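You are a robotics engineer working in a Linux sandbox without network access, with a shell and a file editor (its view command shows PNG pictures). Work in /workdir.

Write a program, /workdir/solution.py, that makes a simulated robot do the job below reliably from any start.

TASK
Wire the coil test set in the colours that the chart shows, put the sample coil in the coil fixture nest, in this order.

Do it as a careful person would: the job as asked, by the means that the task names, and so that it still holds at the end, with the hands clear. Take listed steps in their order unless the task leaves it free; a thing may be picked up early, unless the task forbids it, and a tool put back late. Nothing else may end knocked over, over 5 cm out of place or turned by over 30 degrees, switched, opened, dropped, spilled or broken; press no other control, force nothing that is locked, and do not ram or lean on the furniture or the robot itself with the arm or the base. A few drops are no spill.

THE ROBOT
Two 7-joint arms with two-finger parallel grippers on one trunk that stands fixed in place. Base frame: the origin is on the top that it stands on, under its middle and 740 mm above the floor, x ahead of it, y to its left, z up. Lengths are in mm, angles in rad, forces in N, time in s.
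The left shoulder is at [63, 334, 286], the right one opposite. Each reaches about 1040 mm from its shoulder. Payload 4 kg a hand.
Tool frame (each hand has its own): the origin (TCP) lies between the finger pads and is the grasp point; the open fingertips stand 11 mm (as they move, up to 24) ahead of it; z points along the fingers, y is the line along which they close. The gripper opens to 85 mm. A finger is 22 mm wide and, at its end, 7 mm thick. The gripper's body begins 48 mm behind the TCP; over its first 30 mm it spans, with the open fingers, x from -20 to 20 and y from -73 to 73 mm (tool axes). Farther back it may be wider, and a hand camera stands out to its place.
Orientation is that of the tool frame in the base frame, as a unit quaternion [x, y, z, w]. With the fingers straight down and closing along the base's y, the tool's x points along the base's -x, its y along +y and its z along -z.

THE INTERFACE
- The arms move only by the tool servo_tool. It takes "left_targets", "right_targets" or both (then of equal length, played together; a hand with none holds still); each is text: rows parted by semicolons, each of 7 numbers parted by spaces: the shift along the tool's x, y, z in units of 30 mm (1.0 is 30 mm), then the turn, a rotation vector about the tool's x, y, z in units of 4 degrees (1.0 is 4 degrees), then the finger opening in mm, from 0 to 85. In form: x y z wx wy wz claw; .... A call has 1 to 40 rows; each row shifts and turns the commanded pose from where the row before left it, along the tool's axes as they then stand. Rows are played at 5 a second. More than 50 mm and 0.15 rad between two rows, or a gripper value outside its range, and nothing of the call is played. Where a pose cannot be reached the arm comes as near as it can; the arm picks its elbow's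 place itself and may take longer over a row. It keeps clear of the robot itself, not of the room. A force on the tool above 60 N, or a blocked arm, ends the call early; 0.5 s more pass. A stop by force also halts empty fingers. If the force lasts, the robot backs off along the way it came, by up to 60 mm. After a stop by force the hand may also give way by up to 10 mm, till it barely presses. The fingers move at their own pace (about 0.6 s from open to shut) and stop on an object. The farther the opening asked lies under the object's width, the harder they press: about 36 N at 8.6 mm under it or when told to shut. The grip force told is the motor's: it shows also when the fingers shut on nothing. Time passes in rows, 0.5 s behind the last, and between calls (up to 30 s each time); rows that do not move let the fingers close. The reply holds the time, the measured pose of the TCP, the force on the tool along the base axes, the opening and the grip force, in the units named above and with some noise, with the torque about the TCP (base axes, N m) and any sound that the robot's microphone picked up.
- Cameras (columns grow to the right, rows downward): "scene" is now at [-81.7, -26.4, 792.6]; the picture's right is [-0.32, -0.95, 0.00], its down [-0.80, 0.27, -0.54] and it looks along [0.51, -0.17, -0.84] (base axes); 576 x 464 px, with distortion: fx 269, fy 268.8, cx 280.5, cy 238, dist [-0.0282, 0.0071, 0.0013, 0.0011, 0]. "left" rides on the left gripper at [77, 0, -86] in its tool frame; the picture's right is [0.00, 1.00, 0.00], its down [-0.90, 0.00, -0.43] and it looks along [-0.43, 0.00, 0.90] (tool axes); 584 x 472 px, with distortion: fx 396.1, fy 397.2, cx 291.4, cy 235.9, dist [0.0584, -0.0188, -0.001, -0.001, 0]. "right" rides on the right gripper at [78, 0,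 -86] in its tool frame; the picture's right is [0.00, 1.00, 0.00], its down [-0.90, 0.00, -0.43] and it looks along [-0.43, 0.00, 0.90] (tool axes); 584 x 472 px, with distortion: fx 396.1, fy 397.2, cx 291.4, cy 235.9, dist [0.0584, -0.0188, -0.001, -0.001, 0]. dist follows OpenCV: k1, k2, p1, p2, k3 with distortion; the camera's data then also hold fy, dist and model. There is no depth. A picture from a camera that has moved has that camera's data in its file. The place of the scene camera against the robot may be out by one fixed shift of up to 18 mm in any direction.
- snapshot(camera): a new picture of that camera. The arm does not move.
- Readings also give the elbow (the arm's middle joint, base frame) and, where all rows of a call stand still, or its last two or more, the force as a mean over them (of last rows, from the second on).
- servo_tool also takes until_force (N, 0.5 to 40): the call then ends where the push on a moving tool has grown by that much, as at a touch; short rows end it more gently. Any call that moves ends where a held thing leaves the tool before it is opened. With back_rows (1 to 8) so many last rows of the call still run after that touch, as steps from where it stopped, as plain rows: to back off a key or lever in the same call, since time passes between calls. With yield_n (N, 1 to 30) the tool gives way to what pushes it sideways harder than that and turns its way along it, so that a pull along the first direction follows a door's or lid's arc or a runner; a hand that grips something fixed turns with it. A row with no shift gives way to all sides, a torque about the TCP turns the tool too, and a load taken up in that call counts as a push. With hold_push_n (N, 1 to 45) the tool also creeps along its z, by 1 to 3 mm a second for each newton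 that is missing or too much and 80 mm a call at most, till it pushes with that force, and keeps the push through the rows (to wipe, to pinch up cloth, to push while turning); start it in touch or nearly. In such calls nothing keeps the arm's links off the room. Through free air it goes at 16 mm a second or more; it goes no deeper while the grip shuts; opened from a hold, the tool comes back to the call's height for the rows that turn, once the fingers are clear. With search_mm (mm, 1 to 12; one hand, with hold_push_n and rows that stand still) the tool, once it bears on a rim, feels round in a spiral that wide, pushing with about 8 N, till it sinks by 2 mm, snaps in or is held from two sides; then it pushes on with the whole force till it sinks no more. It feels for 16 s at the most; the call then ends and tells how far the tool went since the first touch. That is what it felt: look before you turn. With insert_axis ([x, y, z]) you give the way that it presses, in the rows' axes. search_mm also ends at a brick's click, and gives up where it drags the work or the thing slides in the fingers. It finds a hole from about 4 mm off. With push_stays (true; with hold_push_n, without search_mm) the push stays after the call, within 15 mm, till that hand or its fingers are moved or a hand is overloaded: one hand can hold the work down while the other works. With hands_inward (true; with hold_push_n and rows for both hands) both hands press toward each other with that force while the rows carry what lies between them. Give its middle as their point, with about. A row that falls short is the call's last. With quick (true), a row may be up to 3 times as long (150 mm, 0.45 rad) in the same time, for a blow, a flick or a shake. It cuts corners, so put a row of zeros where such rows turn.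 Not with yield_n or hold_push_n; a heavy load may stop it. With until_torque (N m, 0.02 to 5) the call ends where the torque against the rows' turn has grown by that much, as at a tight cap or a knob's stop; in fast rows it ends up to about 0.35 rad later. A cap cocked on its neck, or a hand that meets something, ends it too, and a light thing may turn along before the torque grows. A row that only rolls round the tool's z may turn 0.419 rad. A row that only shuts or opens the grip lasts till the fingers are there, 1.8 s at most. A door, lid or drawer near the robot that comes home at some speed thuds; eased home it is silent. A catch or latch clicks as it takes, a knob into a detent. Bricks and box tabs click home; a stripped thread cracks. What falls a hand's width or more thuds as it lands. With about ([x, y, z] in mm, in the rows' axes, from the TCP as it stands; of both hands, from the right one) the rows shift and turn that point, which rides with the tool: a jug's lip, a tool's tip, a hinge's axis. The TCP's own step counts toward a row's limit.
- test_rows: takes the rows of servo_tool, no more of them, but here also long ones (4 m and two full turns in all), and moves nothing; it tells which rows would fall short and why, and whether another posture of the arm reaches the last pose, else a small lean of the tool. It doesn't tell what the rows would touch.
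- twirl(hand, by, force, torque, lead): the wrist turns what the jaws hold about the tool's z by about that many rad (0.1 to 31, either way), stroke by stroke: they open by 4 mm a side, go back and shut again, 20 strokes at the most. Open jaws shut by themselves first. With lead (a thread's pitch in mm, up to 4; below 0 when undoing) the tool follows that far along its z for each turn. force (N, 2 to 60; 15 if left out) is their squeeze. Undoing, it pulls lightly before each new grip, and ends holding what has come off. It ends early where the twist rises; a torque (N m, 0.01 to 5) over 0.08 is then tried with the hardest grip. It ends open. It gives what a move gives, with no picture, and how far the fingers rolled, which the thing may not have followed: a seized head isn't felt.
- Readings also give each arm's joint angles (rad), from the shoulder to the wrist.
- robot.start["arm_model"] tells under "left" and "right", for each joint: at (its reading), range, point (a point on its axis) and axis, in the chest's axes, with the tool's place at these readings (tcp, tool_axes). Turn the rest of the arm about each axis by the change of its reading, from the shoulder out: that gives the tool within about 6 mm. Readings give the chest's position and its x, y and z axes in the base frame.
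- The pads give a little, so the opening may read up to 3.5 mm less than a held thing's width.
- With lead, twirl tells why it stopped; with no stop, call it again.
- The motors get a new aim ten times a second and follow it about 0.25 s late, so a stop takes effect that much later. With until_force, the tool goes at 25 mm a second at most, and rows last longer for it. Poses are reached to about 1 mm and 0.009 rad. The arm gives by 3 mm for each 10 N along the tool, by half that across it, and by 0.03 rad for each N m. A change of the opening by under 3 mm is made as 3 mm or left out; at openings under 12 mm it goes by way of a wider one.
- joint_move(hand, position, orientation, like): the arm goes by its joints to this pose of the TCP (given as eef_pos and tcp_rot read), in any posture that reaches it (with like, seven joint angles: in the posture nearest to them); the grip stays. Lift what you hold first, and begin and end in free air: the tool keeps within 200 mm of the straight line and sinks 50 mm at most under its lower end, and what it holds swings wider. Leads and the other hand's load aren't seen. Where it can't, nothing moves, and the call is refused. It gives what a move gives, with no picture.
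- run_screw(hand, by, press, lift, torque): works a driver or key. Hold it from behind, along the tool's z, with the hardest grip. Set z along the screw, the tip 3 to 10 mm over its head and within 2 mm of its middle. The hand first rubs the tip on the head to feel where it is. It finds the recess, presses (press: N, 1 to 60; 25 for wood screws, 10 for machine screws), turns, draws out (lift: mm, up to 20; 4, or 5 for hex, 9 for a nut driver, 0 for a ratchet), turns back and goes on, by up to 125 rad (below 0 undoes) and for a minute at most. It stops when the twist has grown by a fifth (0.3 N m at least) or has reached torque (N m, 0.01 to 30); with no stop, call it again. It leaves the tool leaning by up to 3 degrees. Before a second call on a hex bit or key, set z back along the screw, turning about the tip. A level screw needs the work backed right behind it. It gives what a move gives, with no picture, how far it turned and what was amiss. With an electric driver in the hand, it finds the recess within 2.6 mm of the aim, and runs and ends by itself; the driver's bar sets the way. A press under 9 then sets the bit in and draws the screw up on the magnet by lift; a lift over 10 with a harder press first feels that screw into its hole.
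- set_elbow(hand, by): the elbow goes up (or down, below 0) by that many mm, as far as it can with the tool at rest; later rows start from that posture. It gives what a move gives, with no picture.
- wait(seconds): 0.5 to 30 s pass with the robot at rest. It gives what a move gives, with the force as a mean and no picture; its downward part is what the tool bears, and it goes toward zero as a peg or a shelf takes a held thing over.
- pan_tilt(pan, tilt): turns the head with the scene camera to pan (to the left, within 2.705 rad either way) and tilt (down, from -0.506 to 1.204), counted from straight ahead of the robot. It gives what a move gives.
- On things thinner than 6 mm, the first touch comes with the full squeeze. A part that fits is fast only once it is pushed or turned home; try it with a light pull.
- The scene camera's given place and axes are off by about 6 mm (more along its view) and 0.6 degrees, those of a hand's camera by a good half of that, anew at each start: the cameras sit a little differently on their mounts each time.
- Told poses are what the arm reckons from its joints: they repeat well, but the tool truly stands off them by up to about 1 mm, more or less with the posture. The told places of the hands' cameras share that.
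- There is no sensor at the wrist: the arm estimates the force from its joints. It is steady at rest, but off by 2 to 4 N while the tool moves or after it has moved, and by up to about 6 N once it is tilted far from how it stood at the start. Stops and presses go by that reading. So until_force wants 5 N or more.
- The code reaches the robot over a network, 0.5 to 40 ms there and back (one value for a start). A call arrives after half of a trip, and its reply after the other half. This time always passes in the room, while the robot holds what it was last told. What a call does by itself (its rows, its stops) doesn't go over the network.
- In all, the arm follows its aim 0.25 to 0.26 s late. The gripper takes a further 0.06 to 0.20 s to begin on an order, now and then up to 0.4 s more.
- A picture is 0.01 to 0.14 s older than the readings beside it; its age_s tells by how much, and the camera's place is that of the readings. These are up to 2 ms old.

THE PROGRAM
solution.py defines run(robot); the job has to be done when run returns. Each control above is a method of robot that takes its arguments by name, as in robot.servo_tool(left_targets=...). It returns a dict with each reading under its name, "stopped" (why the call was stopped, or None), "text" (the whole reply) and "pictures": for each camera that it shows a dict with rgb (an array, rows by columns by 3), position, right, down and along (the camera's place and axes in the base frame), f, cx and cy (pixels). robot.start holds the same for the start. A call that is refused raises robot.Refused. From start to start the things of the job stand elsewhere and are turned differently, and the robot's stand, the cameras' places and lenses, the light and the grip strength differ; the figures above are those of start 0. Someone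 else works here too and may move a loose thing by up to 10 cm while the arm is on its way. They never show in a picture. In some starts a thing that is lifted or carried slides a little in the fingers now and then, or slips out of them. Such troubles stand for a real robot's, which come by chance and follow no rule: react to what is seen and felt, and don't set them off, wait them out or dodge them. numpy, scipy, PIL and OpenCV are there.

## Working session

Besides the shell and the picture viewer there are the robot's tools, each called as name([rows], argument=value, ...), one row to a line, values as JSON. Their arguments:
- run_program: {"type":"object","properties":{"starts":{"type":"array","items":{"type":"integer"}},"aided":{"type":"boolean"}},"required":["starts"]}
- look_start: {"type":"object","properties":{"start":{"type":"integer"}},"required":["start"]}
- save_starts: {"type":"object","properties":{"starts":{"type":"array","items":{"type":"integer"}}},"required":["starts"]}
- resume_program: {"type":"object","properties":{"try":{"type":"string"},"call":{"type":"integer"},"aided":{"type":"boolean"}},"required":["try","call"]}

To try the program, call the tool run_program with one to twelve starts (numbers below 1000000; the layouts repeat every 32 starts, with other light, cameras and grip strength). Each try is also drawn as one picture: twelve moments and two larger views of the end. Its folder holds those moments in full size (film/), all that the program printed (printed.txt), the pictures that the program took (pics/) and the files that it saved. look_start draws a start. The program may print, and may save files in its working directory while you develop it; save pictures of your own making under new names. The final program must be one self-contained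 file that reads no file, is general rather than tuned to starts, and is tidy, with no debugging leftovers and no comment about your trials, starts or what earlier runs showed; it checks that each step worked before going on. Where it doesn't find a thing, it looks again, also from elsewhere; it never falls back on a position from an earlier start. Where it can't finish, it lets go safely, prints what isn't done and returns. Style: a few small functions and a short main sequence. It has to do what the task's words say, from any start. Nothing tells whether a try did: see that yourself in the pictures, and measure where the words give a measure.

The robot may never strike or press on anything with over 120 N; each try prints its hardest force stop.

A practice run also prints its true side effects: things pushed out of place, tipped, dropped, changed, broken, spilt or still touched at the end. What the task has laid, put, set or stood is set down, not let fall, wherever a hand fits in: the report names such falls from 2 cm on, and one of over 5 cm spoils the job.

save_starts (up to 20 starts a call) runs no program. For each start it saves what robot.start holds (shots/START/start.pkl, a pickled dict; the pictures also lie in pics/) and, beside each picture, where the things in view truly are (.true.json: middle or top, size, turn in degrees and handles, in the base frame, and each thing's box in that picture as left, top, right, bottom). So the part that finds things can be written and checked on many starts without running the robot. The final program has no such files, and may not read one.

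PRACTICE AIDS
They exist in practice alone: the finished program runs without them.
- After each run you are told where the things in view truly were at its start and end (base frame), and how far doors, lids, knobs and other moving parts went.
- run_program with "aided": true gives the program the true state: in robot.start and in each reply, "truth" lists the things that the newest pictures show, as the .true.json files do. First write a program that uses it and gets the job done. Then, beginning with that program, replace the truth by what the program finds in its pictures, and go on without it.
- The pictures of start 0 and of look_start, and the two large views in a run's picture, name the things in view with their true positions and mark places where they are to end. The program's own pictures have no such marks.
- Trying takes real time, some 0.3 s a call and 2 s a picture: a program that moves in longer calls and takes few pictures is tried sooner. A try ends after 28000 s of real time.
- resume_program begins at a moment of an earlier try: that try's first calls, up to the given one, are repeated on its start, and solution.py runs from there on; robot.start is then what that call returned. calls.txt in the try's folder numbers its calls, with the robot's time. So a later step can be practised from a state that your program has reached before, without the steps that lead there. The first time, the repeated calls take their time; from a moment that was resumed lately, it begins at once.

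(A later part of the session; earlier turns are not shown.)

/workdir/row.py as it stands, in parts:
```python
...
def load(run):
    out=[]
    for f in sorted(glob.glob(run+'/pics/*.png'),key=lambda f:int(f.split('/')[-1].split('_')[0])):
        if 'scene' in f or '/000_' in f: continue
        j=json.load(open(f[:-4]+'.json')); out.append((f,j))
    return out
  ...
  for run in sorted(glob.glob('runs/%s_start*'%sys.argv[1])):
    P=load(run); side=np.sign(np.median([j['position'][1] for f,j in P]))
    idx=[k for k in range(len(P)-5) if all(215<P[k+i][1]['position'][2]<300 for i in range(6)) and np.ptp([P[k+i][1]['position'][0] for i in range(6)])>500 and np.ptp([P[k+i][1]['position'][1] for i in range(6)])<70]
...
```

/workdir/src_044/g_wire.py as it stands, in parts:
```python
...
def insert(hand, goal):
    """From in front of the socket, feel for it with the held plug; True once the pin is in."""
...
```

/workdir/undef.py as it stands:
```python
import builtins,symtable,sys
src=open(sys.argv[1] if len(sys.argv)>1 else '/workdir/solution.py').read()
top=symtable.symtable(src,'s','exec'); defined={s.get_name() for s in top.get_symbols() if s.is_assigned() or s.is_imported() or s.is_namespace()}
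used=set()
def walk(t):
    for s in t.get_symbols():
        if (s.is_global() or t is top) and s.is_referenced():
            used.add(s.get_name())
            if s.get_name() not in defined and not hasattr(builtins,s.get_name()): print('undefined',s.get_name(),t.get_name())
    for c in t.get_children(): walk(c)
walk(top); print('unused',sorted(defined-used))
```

View /workdir/v/a.png

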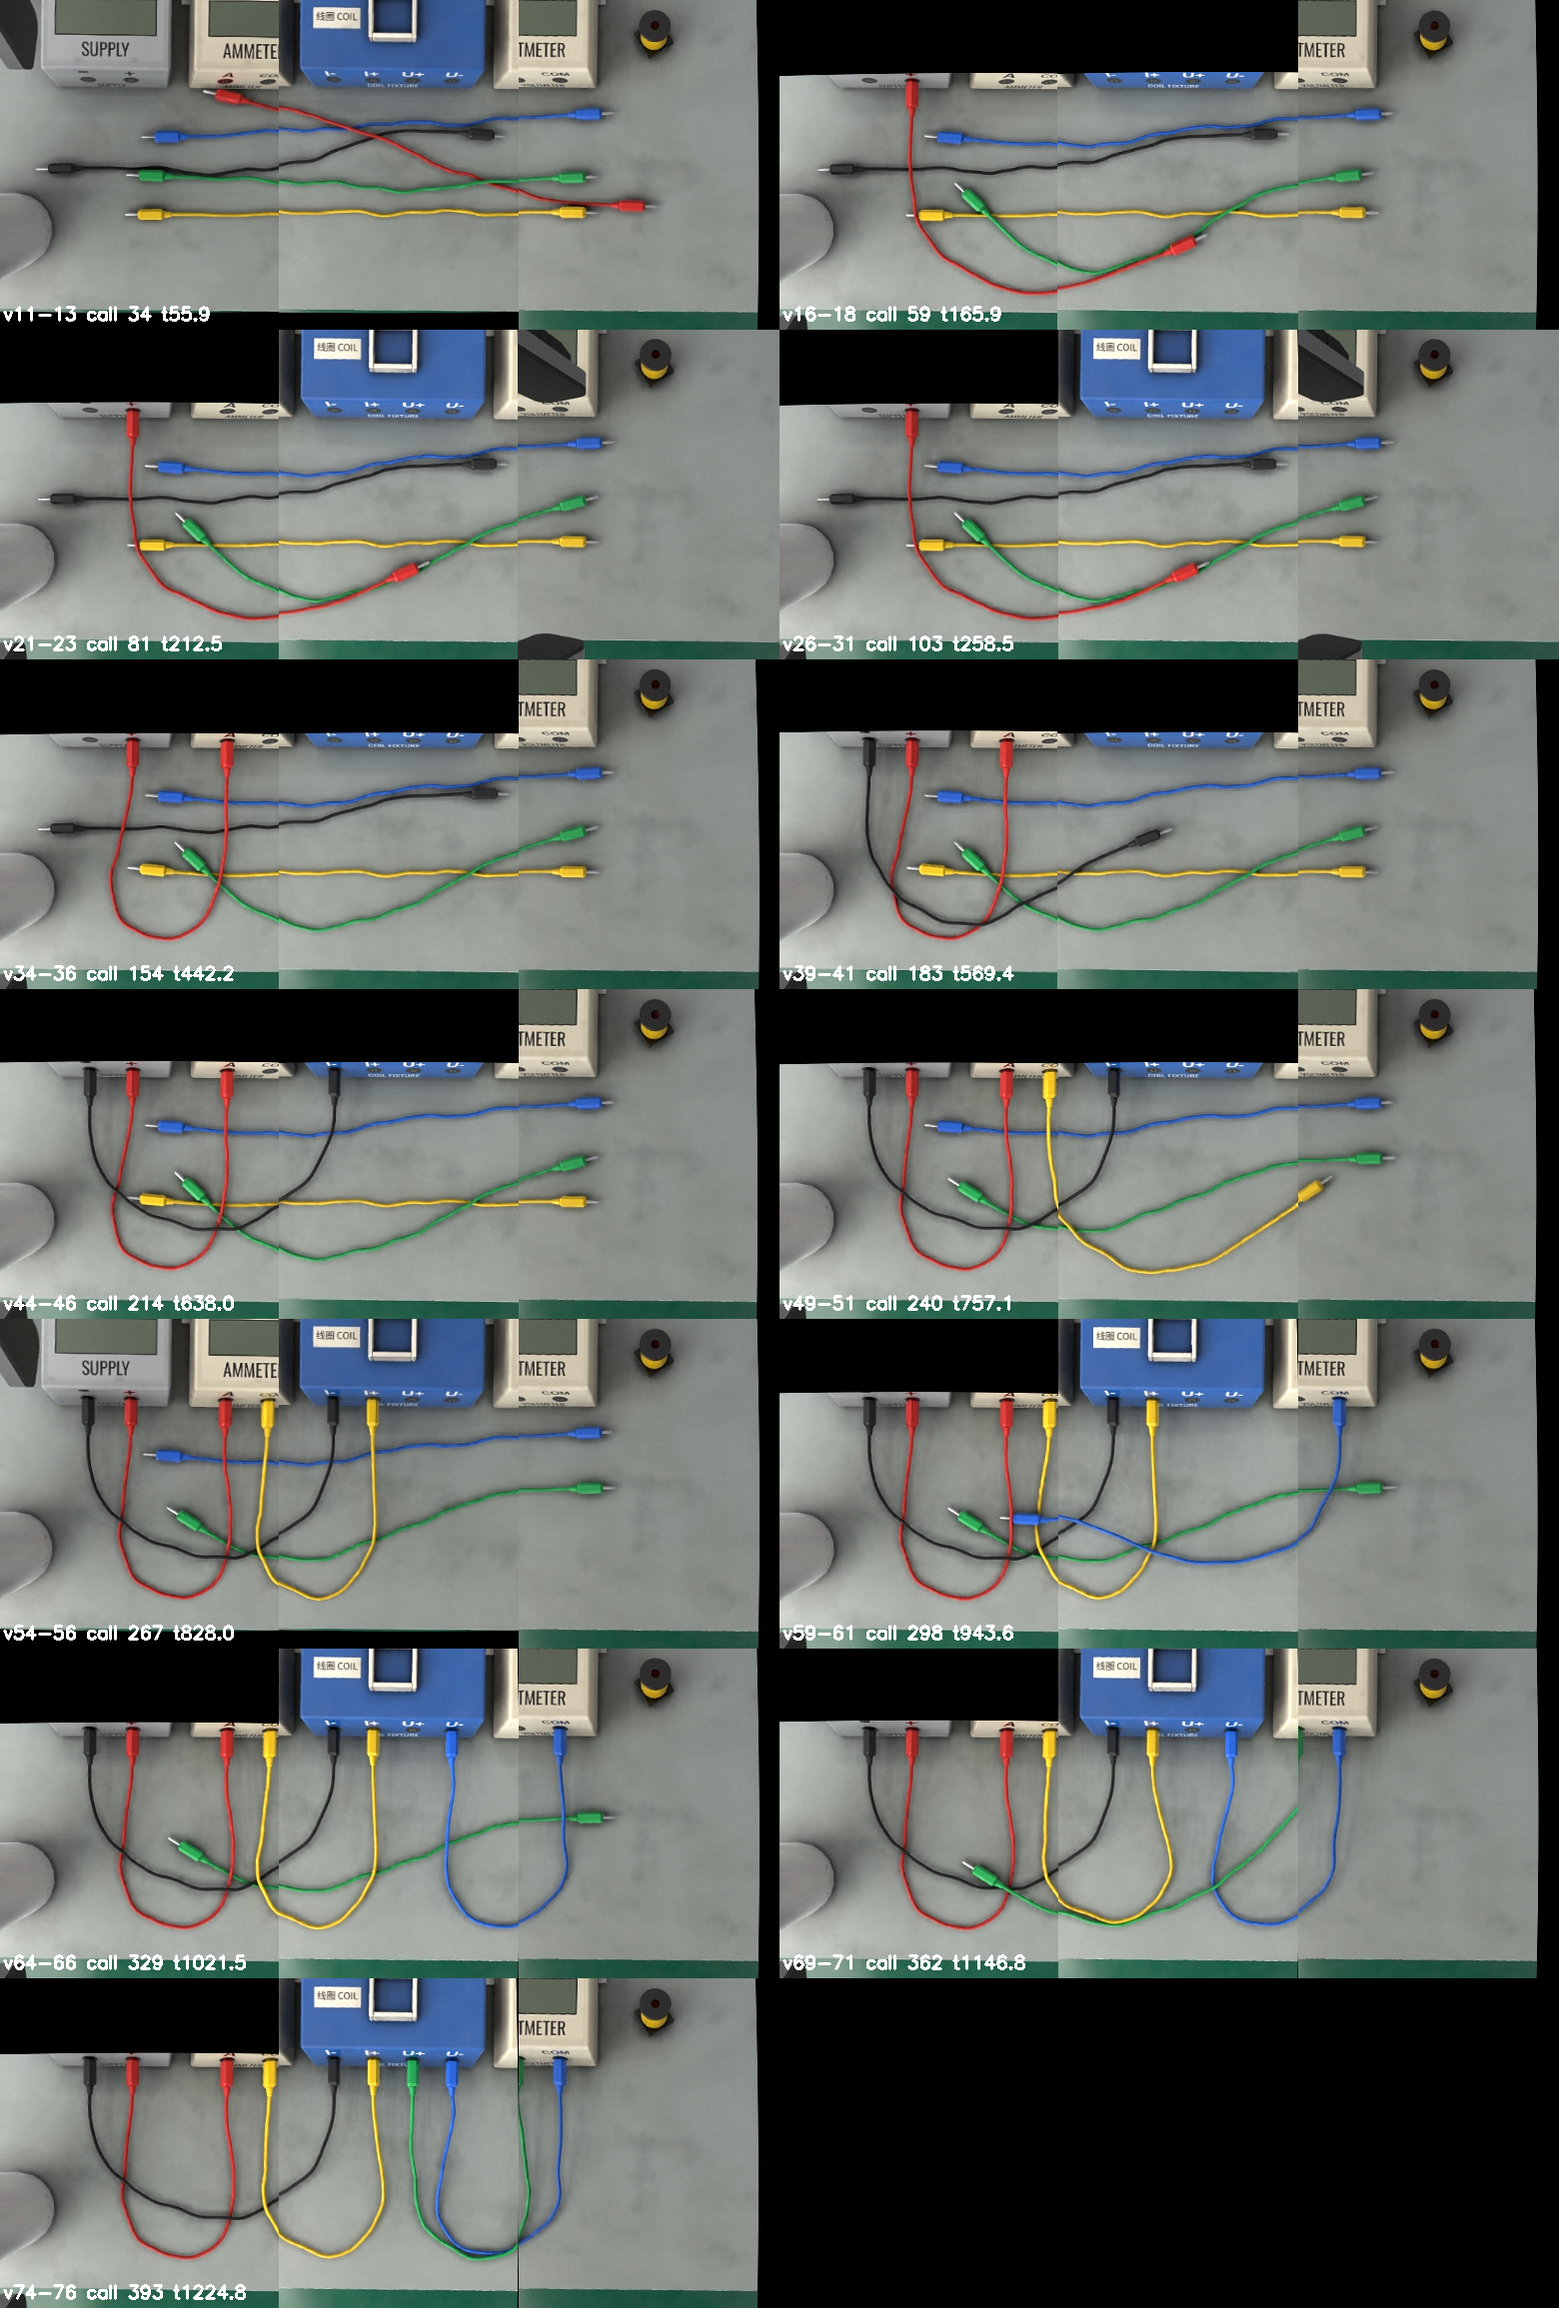

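View /workdir/runs/045_start1076/film.png

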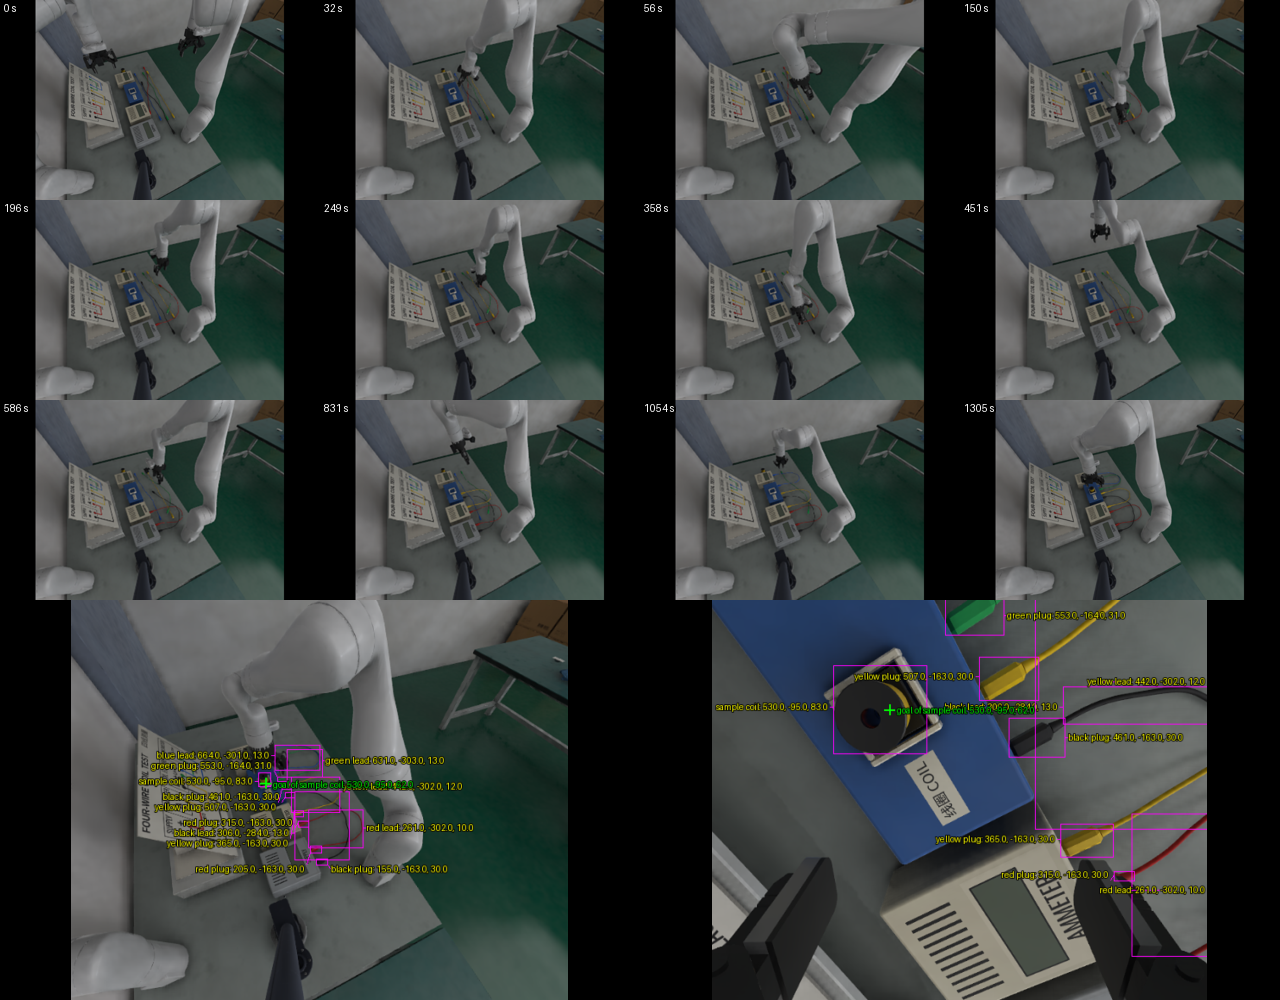

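```bash
cd /workdir && cat > q14.py <<'EOF'
import sys
sys.path.insert(0,'.')
from row import *
rows=[]
for n,lo,hi in ((1070,79,84),(1077,128,134),(1079,76,81),(1081,75,85)):
    P=load('runs/045_start%d'%n); ims=[]
    for k in range(lo,hi):
        im=cv2.resize(cv2.imread(P[k][0]),(292,236)); im=np.uint8(np.clip(im*(130/np.median(im)),0,255))
        cv2.putText(im,'%d v%d z%d'%(n,k,P[k][1]['position'][2]),(3,15),0,.5,(255,255,255),1); ims.append(im)
    while len(ims)%6: ims.append(ims[0]*0)
    rows+= [np.hstack(ims[i:i+6]) for i in range(0,len(ims),6)]
cv2.imwrite('v/a.png',np.vstack(rows))
EOF
python3 q14.py; sed -n '40,60p' runs/045_start1076/calls.txt | tr '\n' ';'
```

```text
40 74.5 s snapshot;41 76.3 s servo_tool;42 76.3 s snapshot;43 80.8 s servo_tool;44 82.1 s servo_tool;45 84.4 s servo_tool;46 86.3 s servo_tool;47 87.5 s servo_tool;48 120.6 s servo_tool;49 150.4 s servo_tool;50 154.8 s servo_tool;51 155.9 s servo_tool;52 157.0 s servo_tool;53 158.1 s servo_tool;54 159.2 s servo_tool;55 160.2 s servo_tool;56 162.3 s servo_tool;57 163.6 s servo_tool;58 165.9 s servo_tool;59 165.9 s snapshot;60 168.5 s servo_tool;
```

View /workdir/v/a.png

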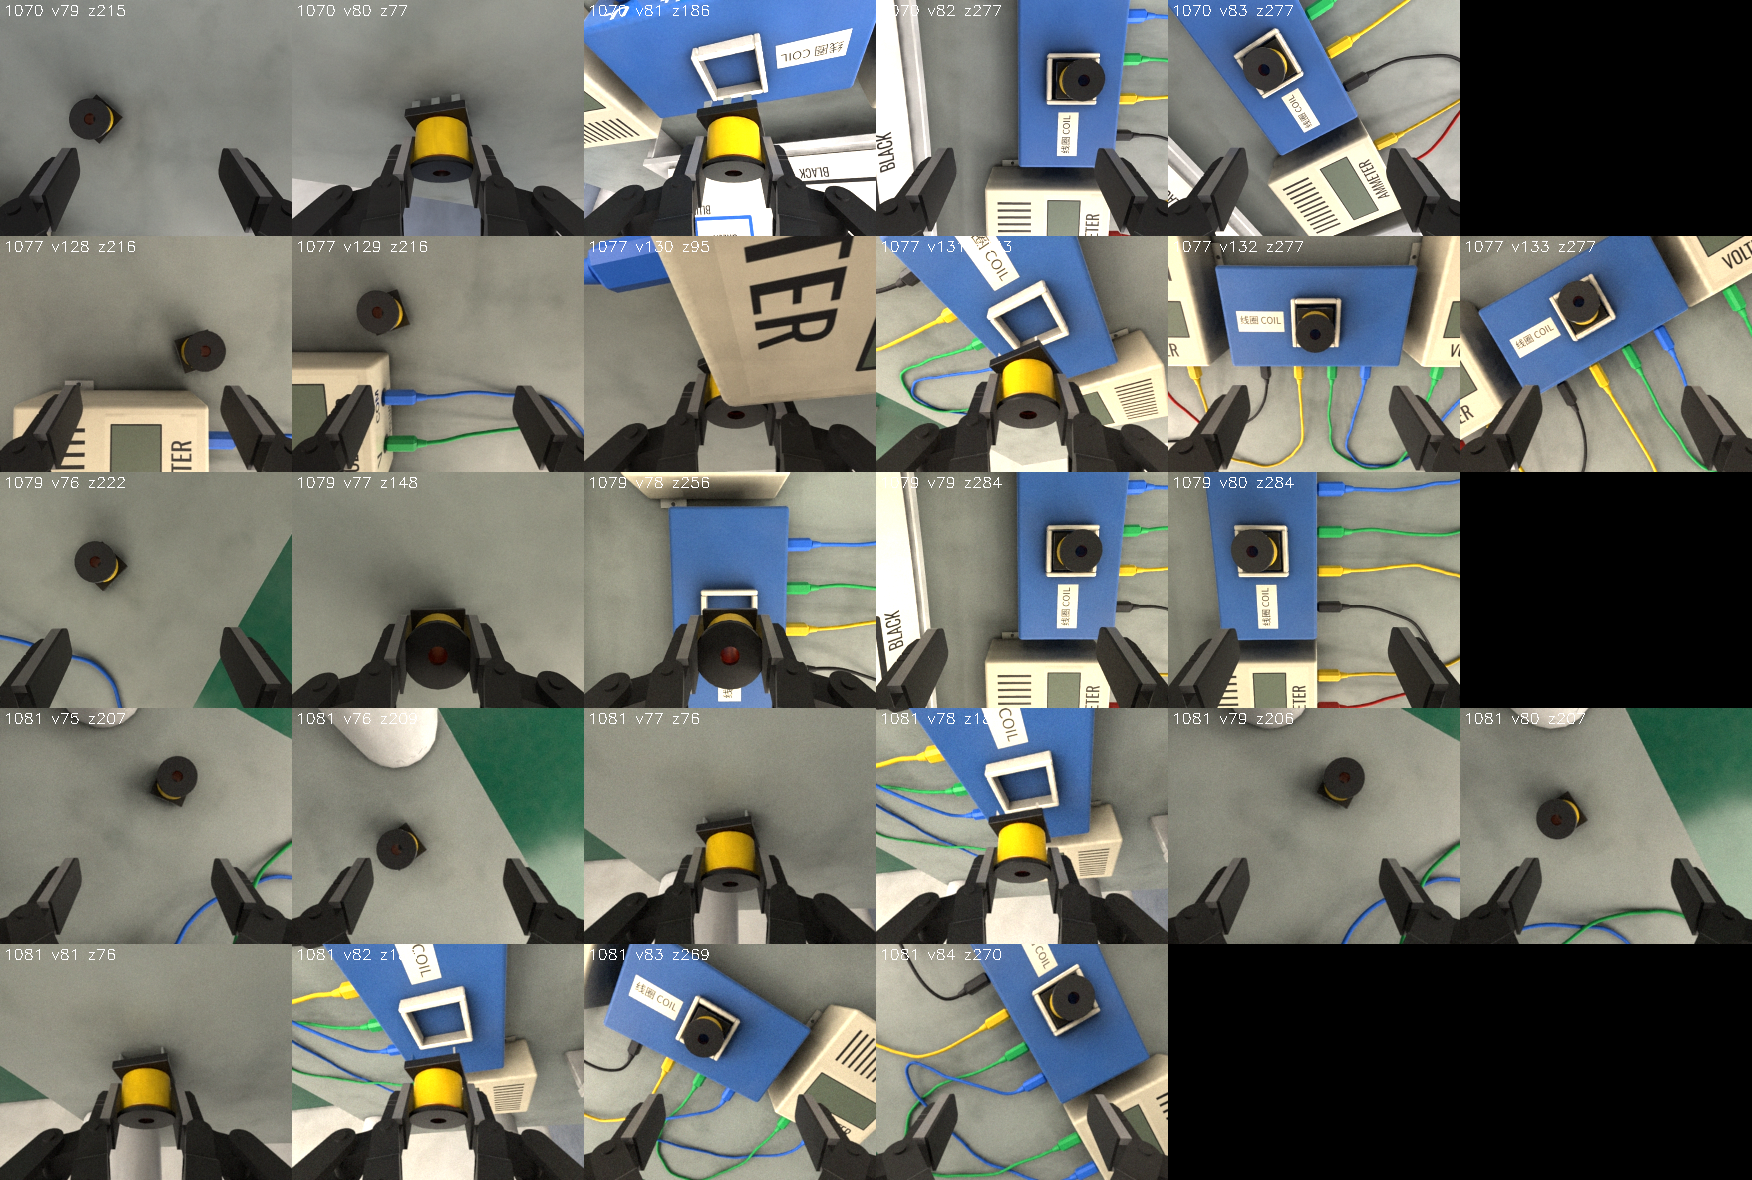

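```bash
cd /workdir && cmp solution.py runs/045_start1070/solution.py && echo "same as tested" && python3 undef.py; grep -nE "say\(|tag\(|# dev|open\(|pickle|truth|TODO|globals\(|imwrite|imread|start [0-9]" solution.py; grep -n "print(" solution.py; grep -n "^import\|^from" solution.py
```

```text
same as tested
unused ['run']
1868:        print("The test set is wired and the coil is in its nest.")
1870:        print(f"Not done: {undone} ({reason}).")
6:from dataclasses import dataclass, replace
7:from functools import cache, cached_property
8:from itertools import combinations, permutations, product, starmap, takewhile
10:import cv2
11:import numpy as np
12:from scipy import ndimage
13:from scipy.optimize import least_squares, minimize
14:from scipy.spatial.transform import Rotation
```

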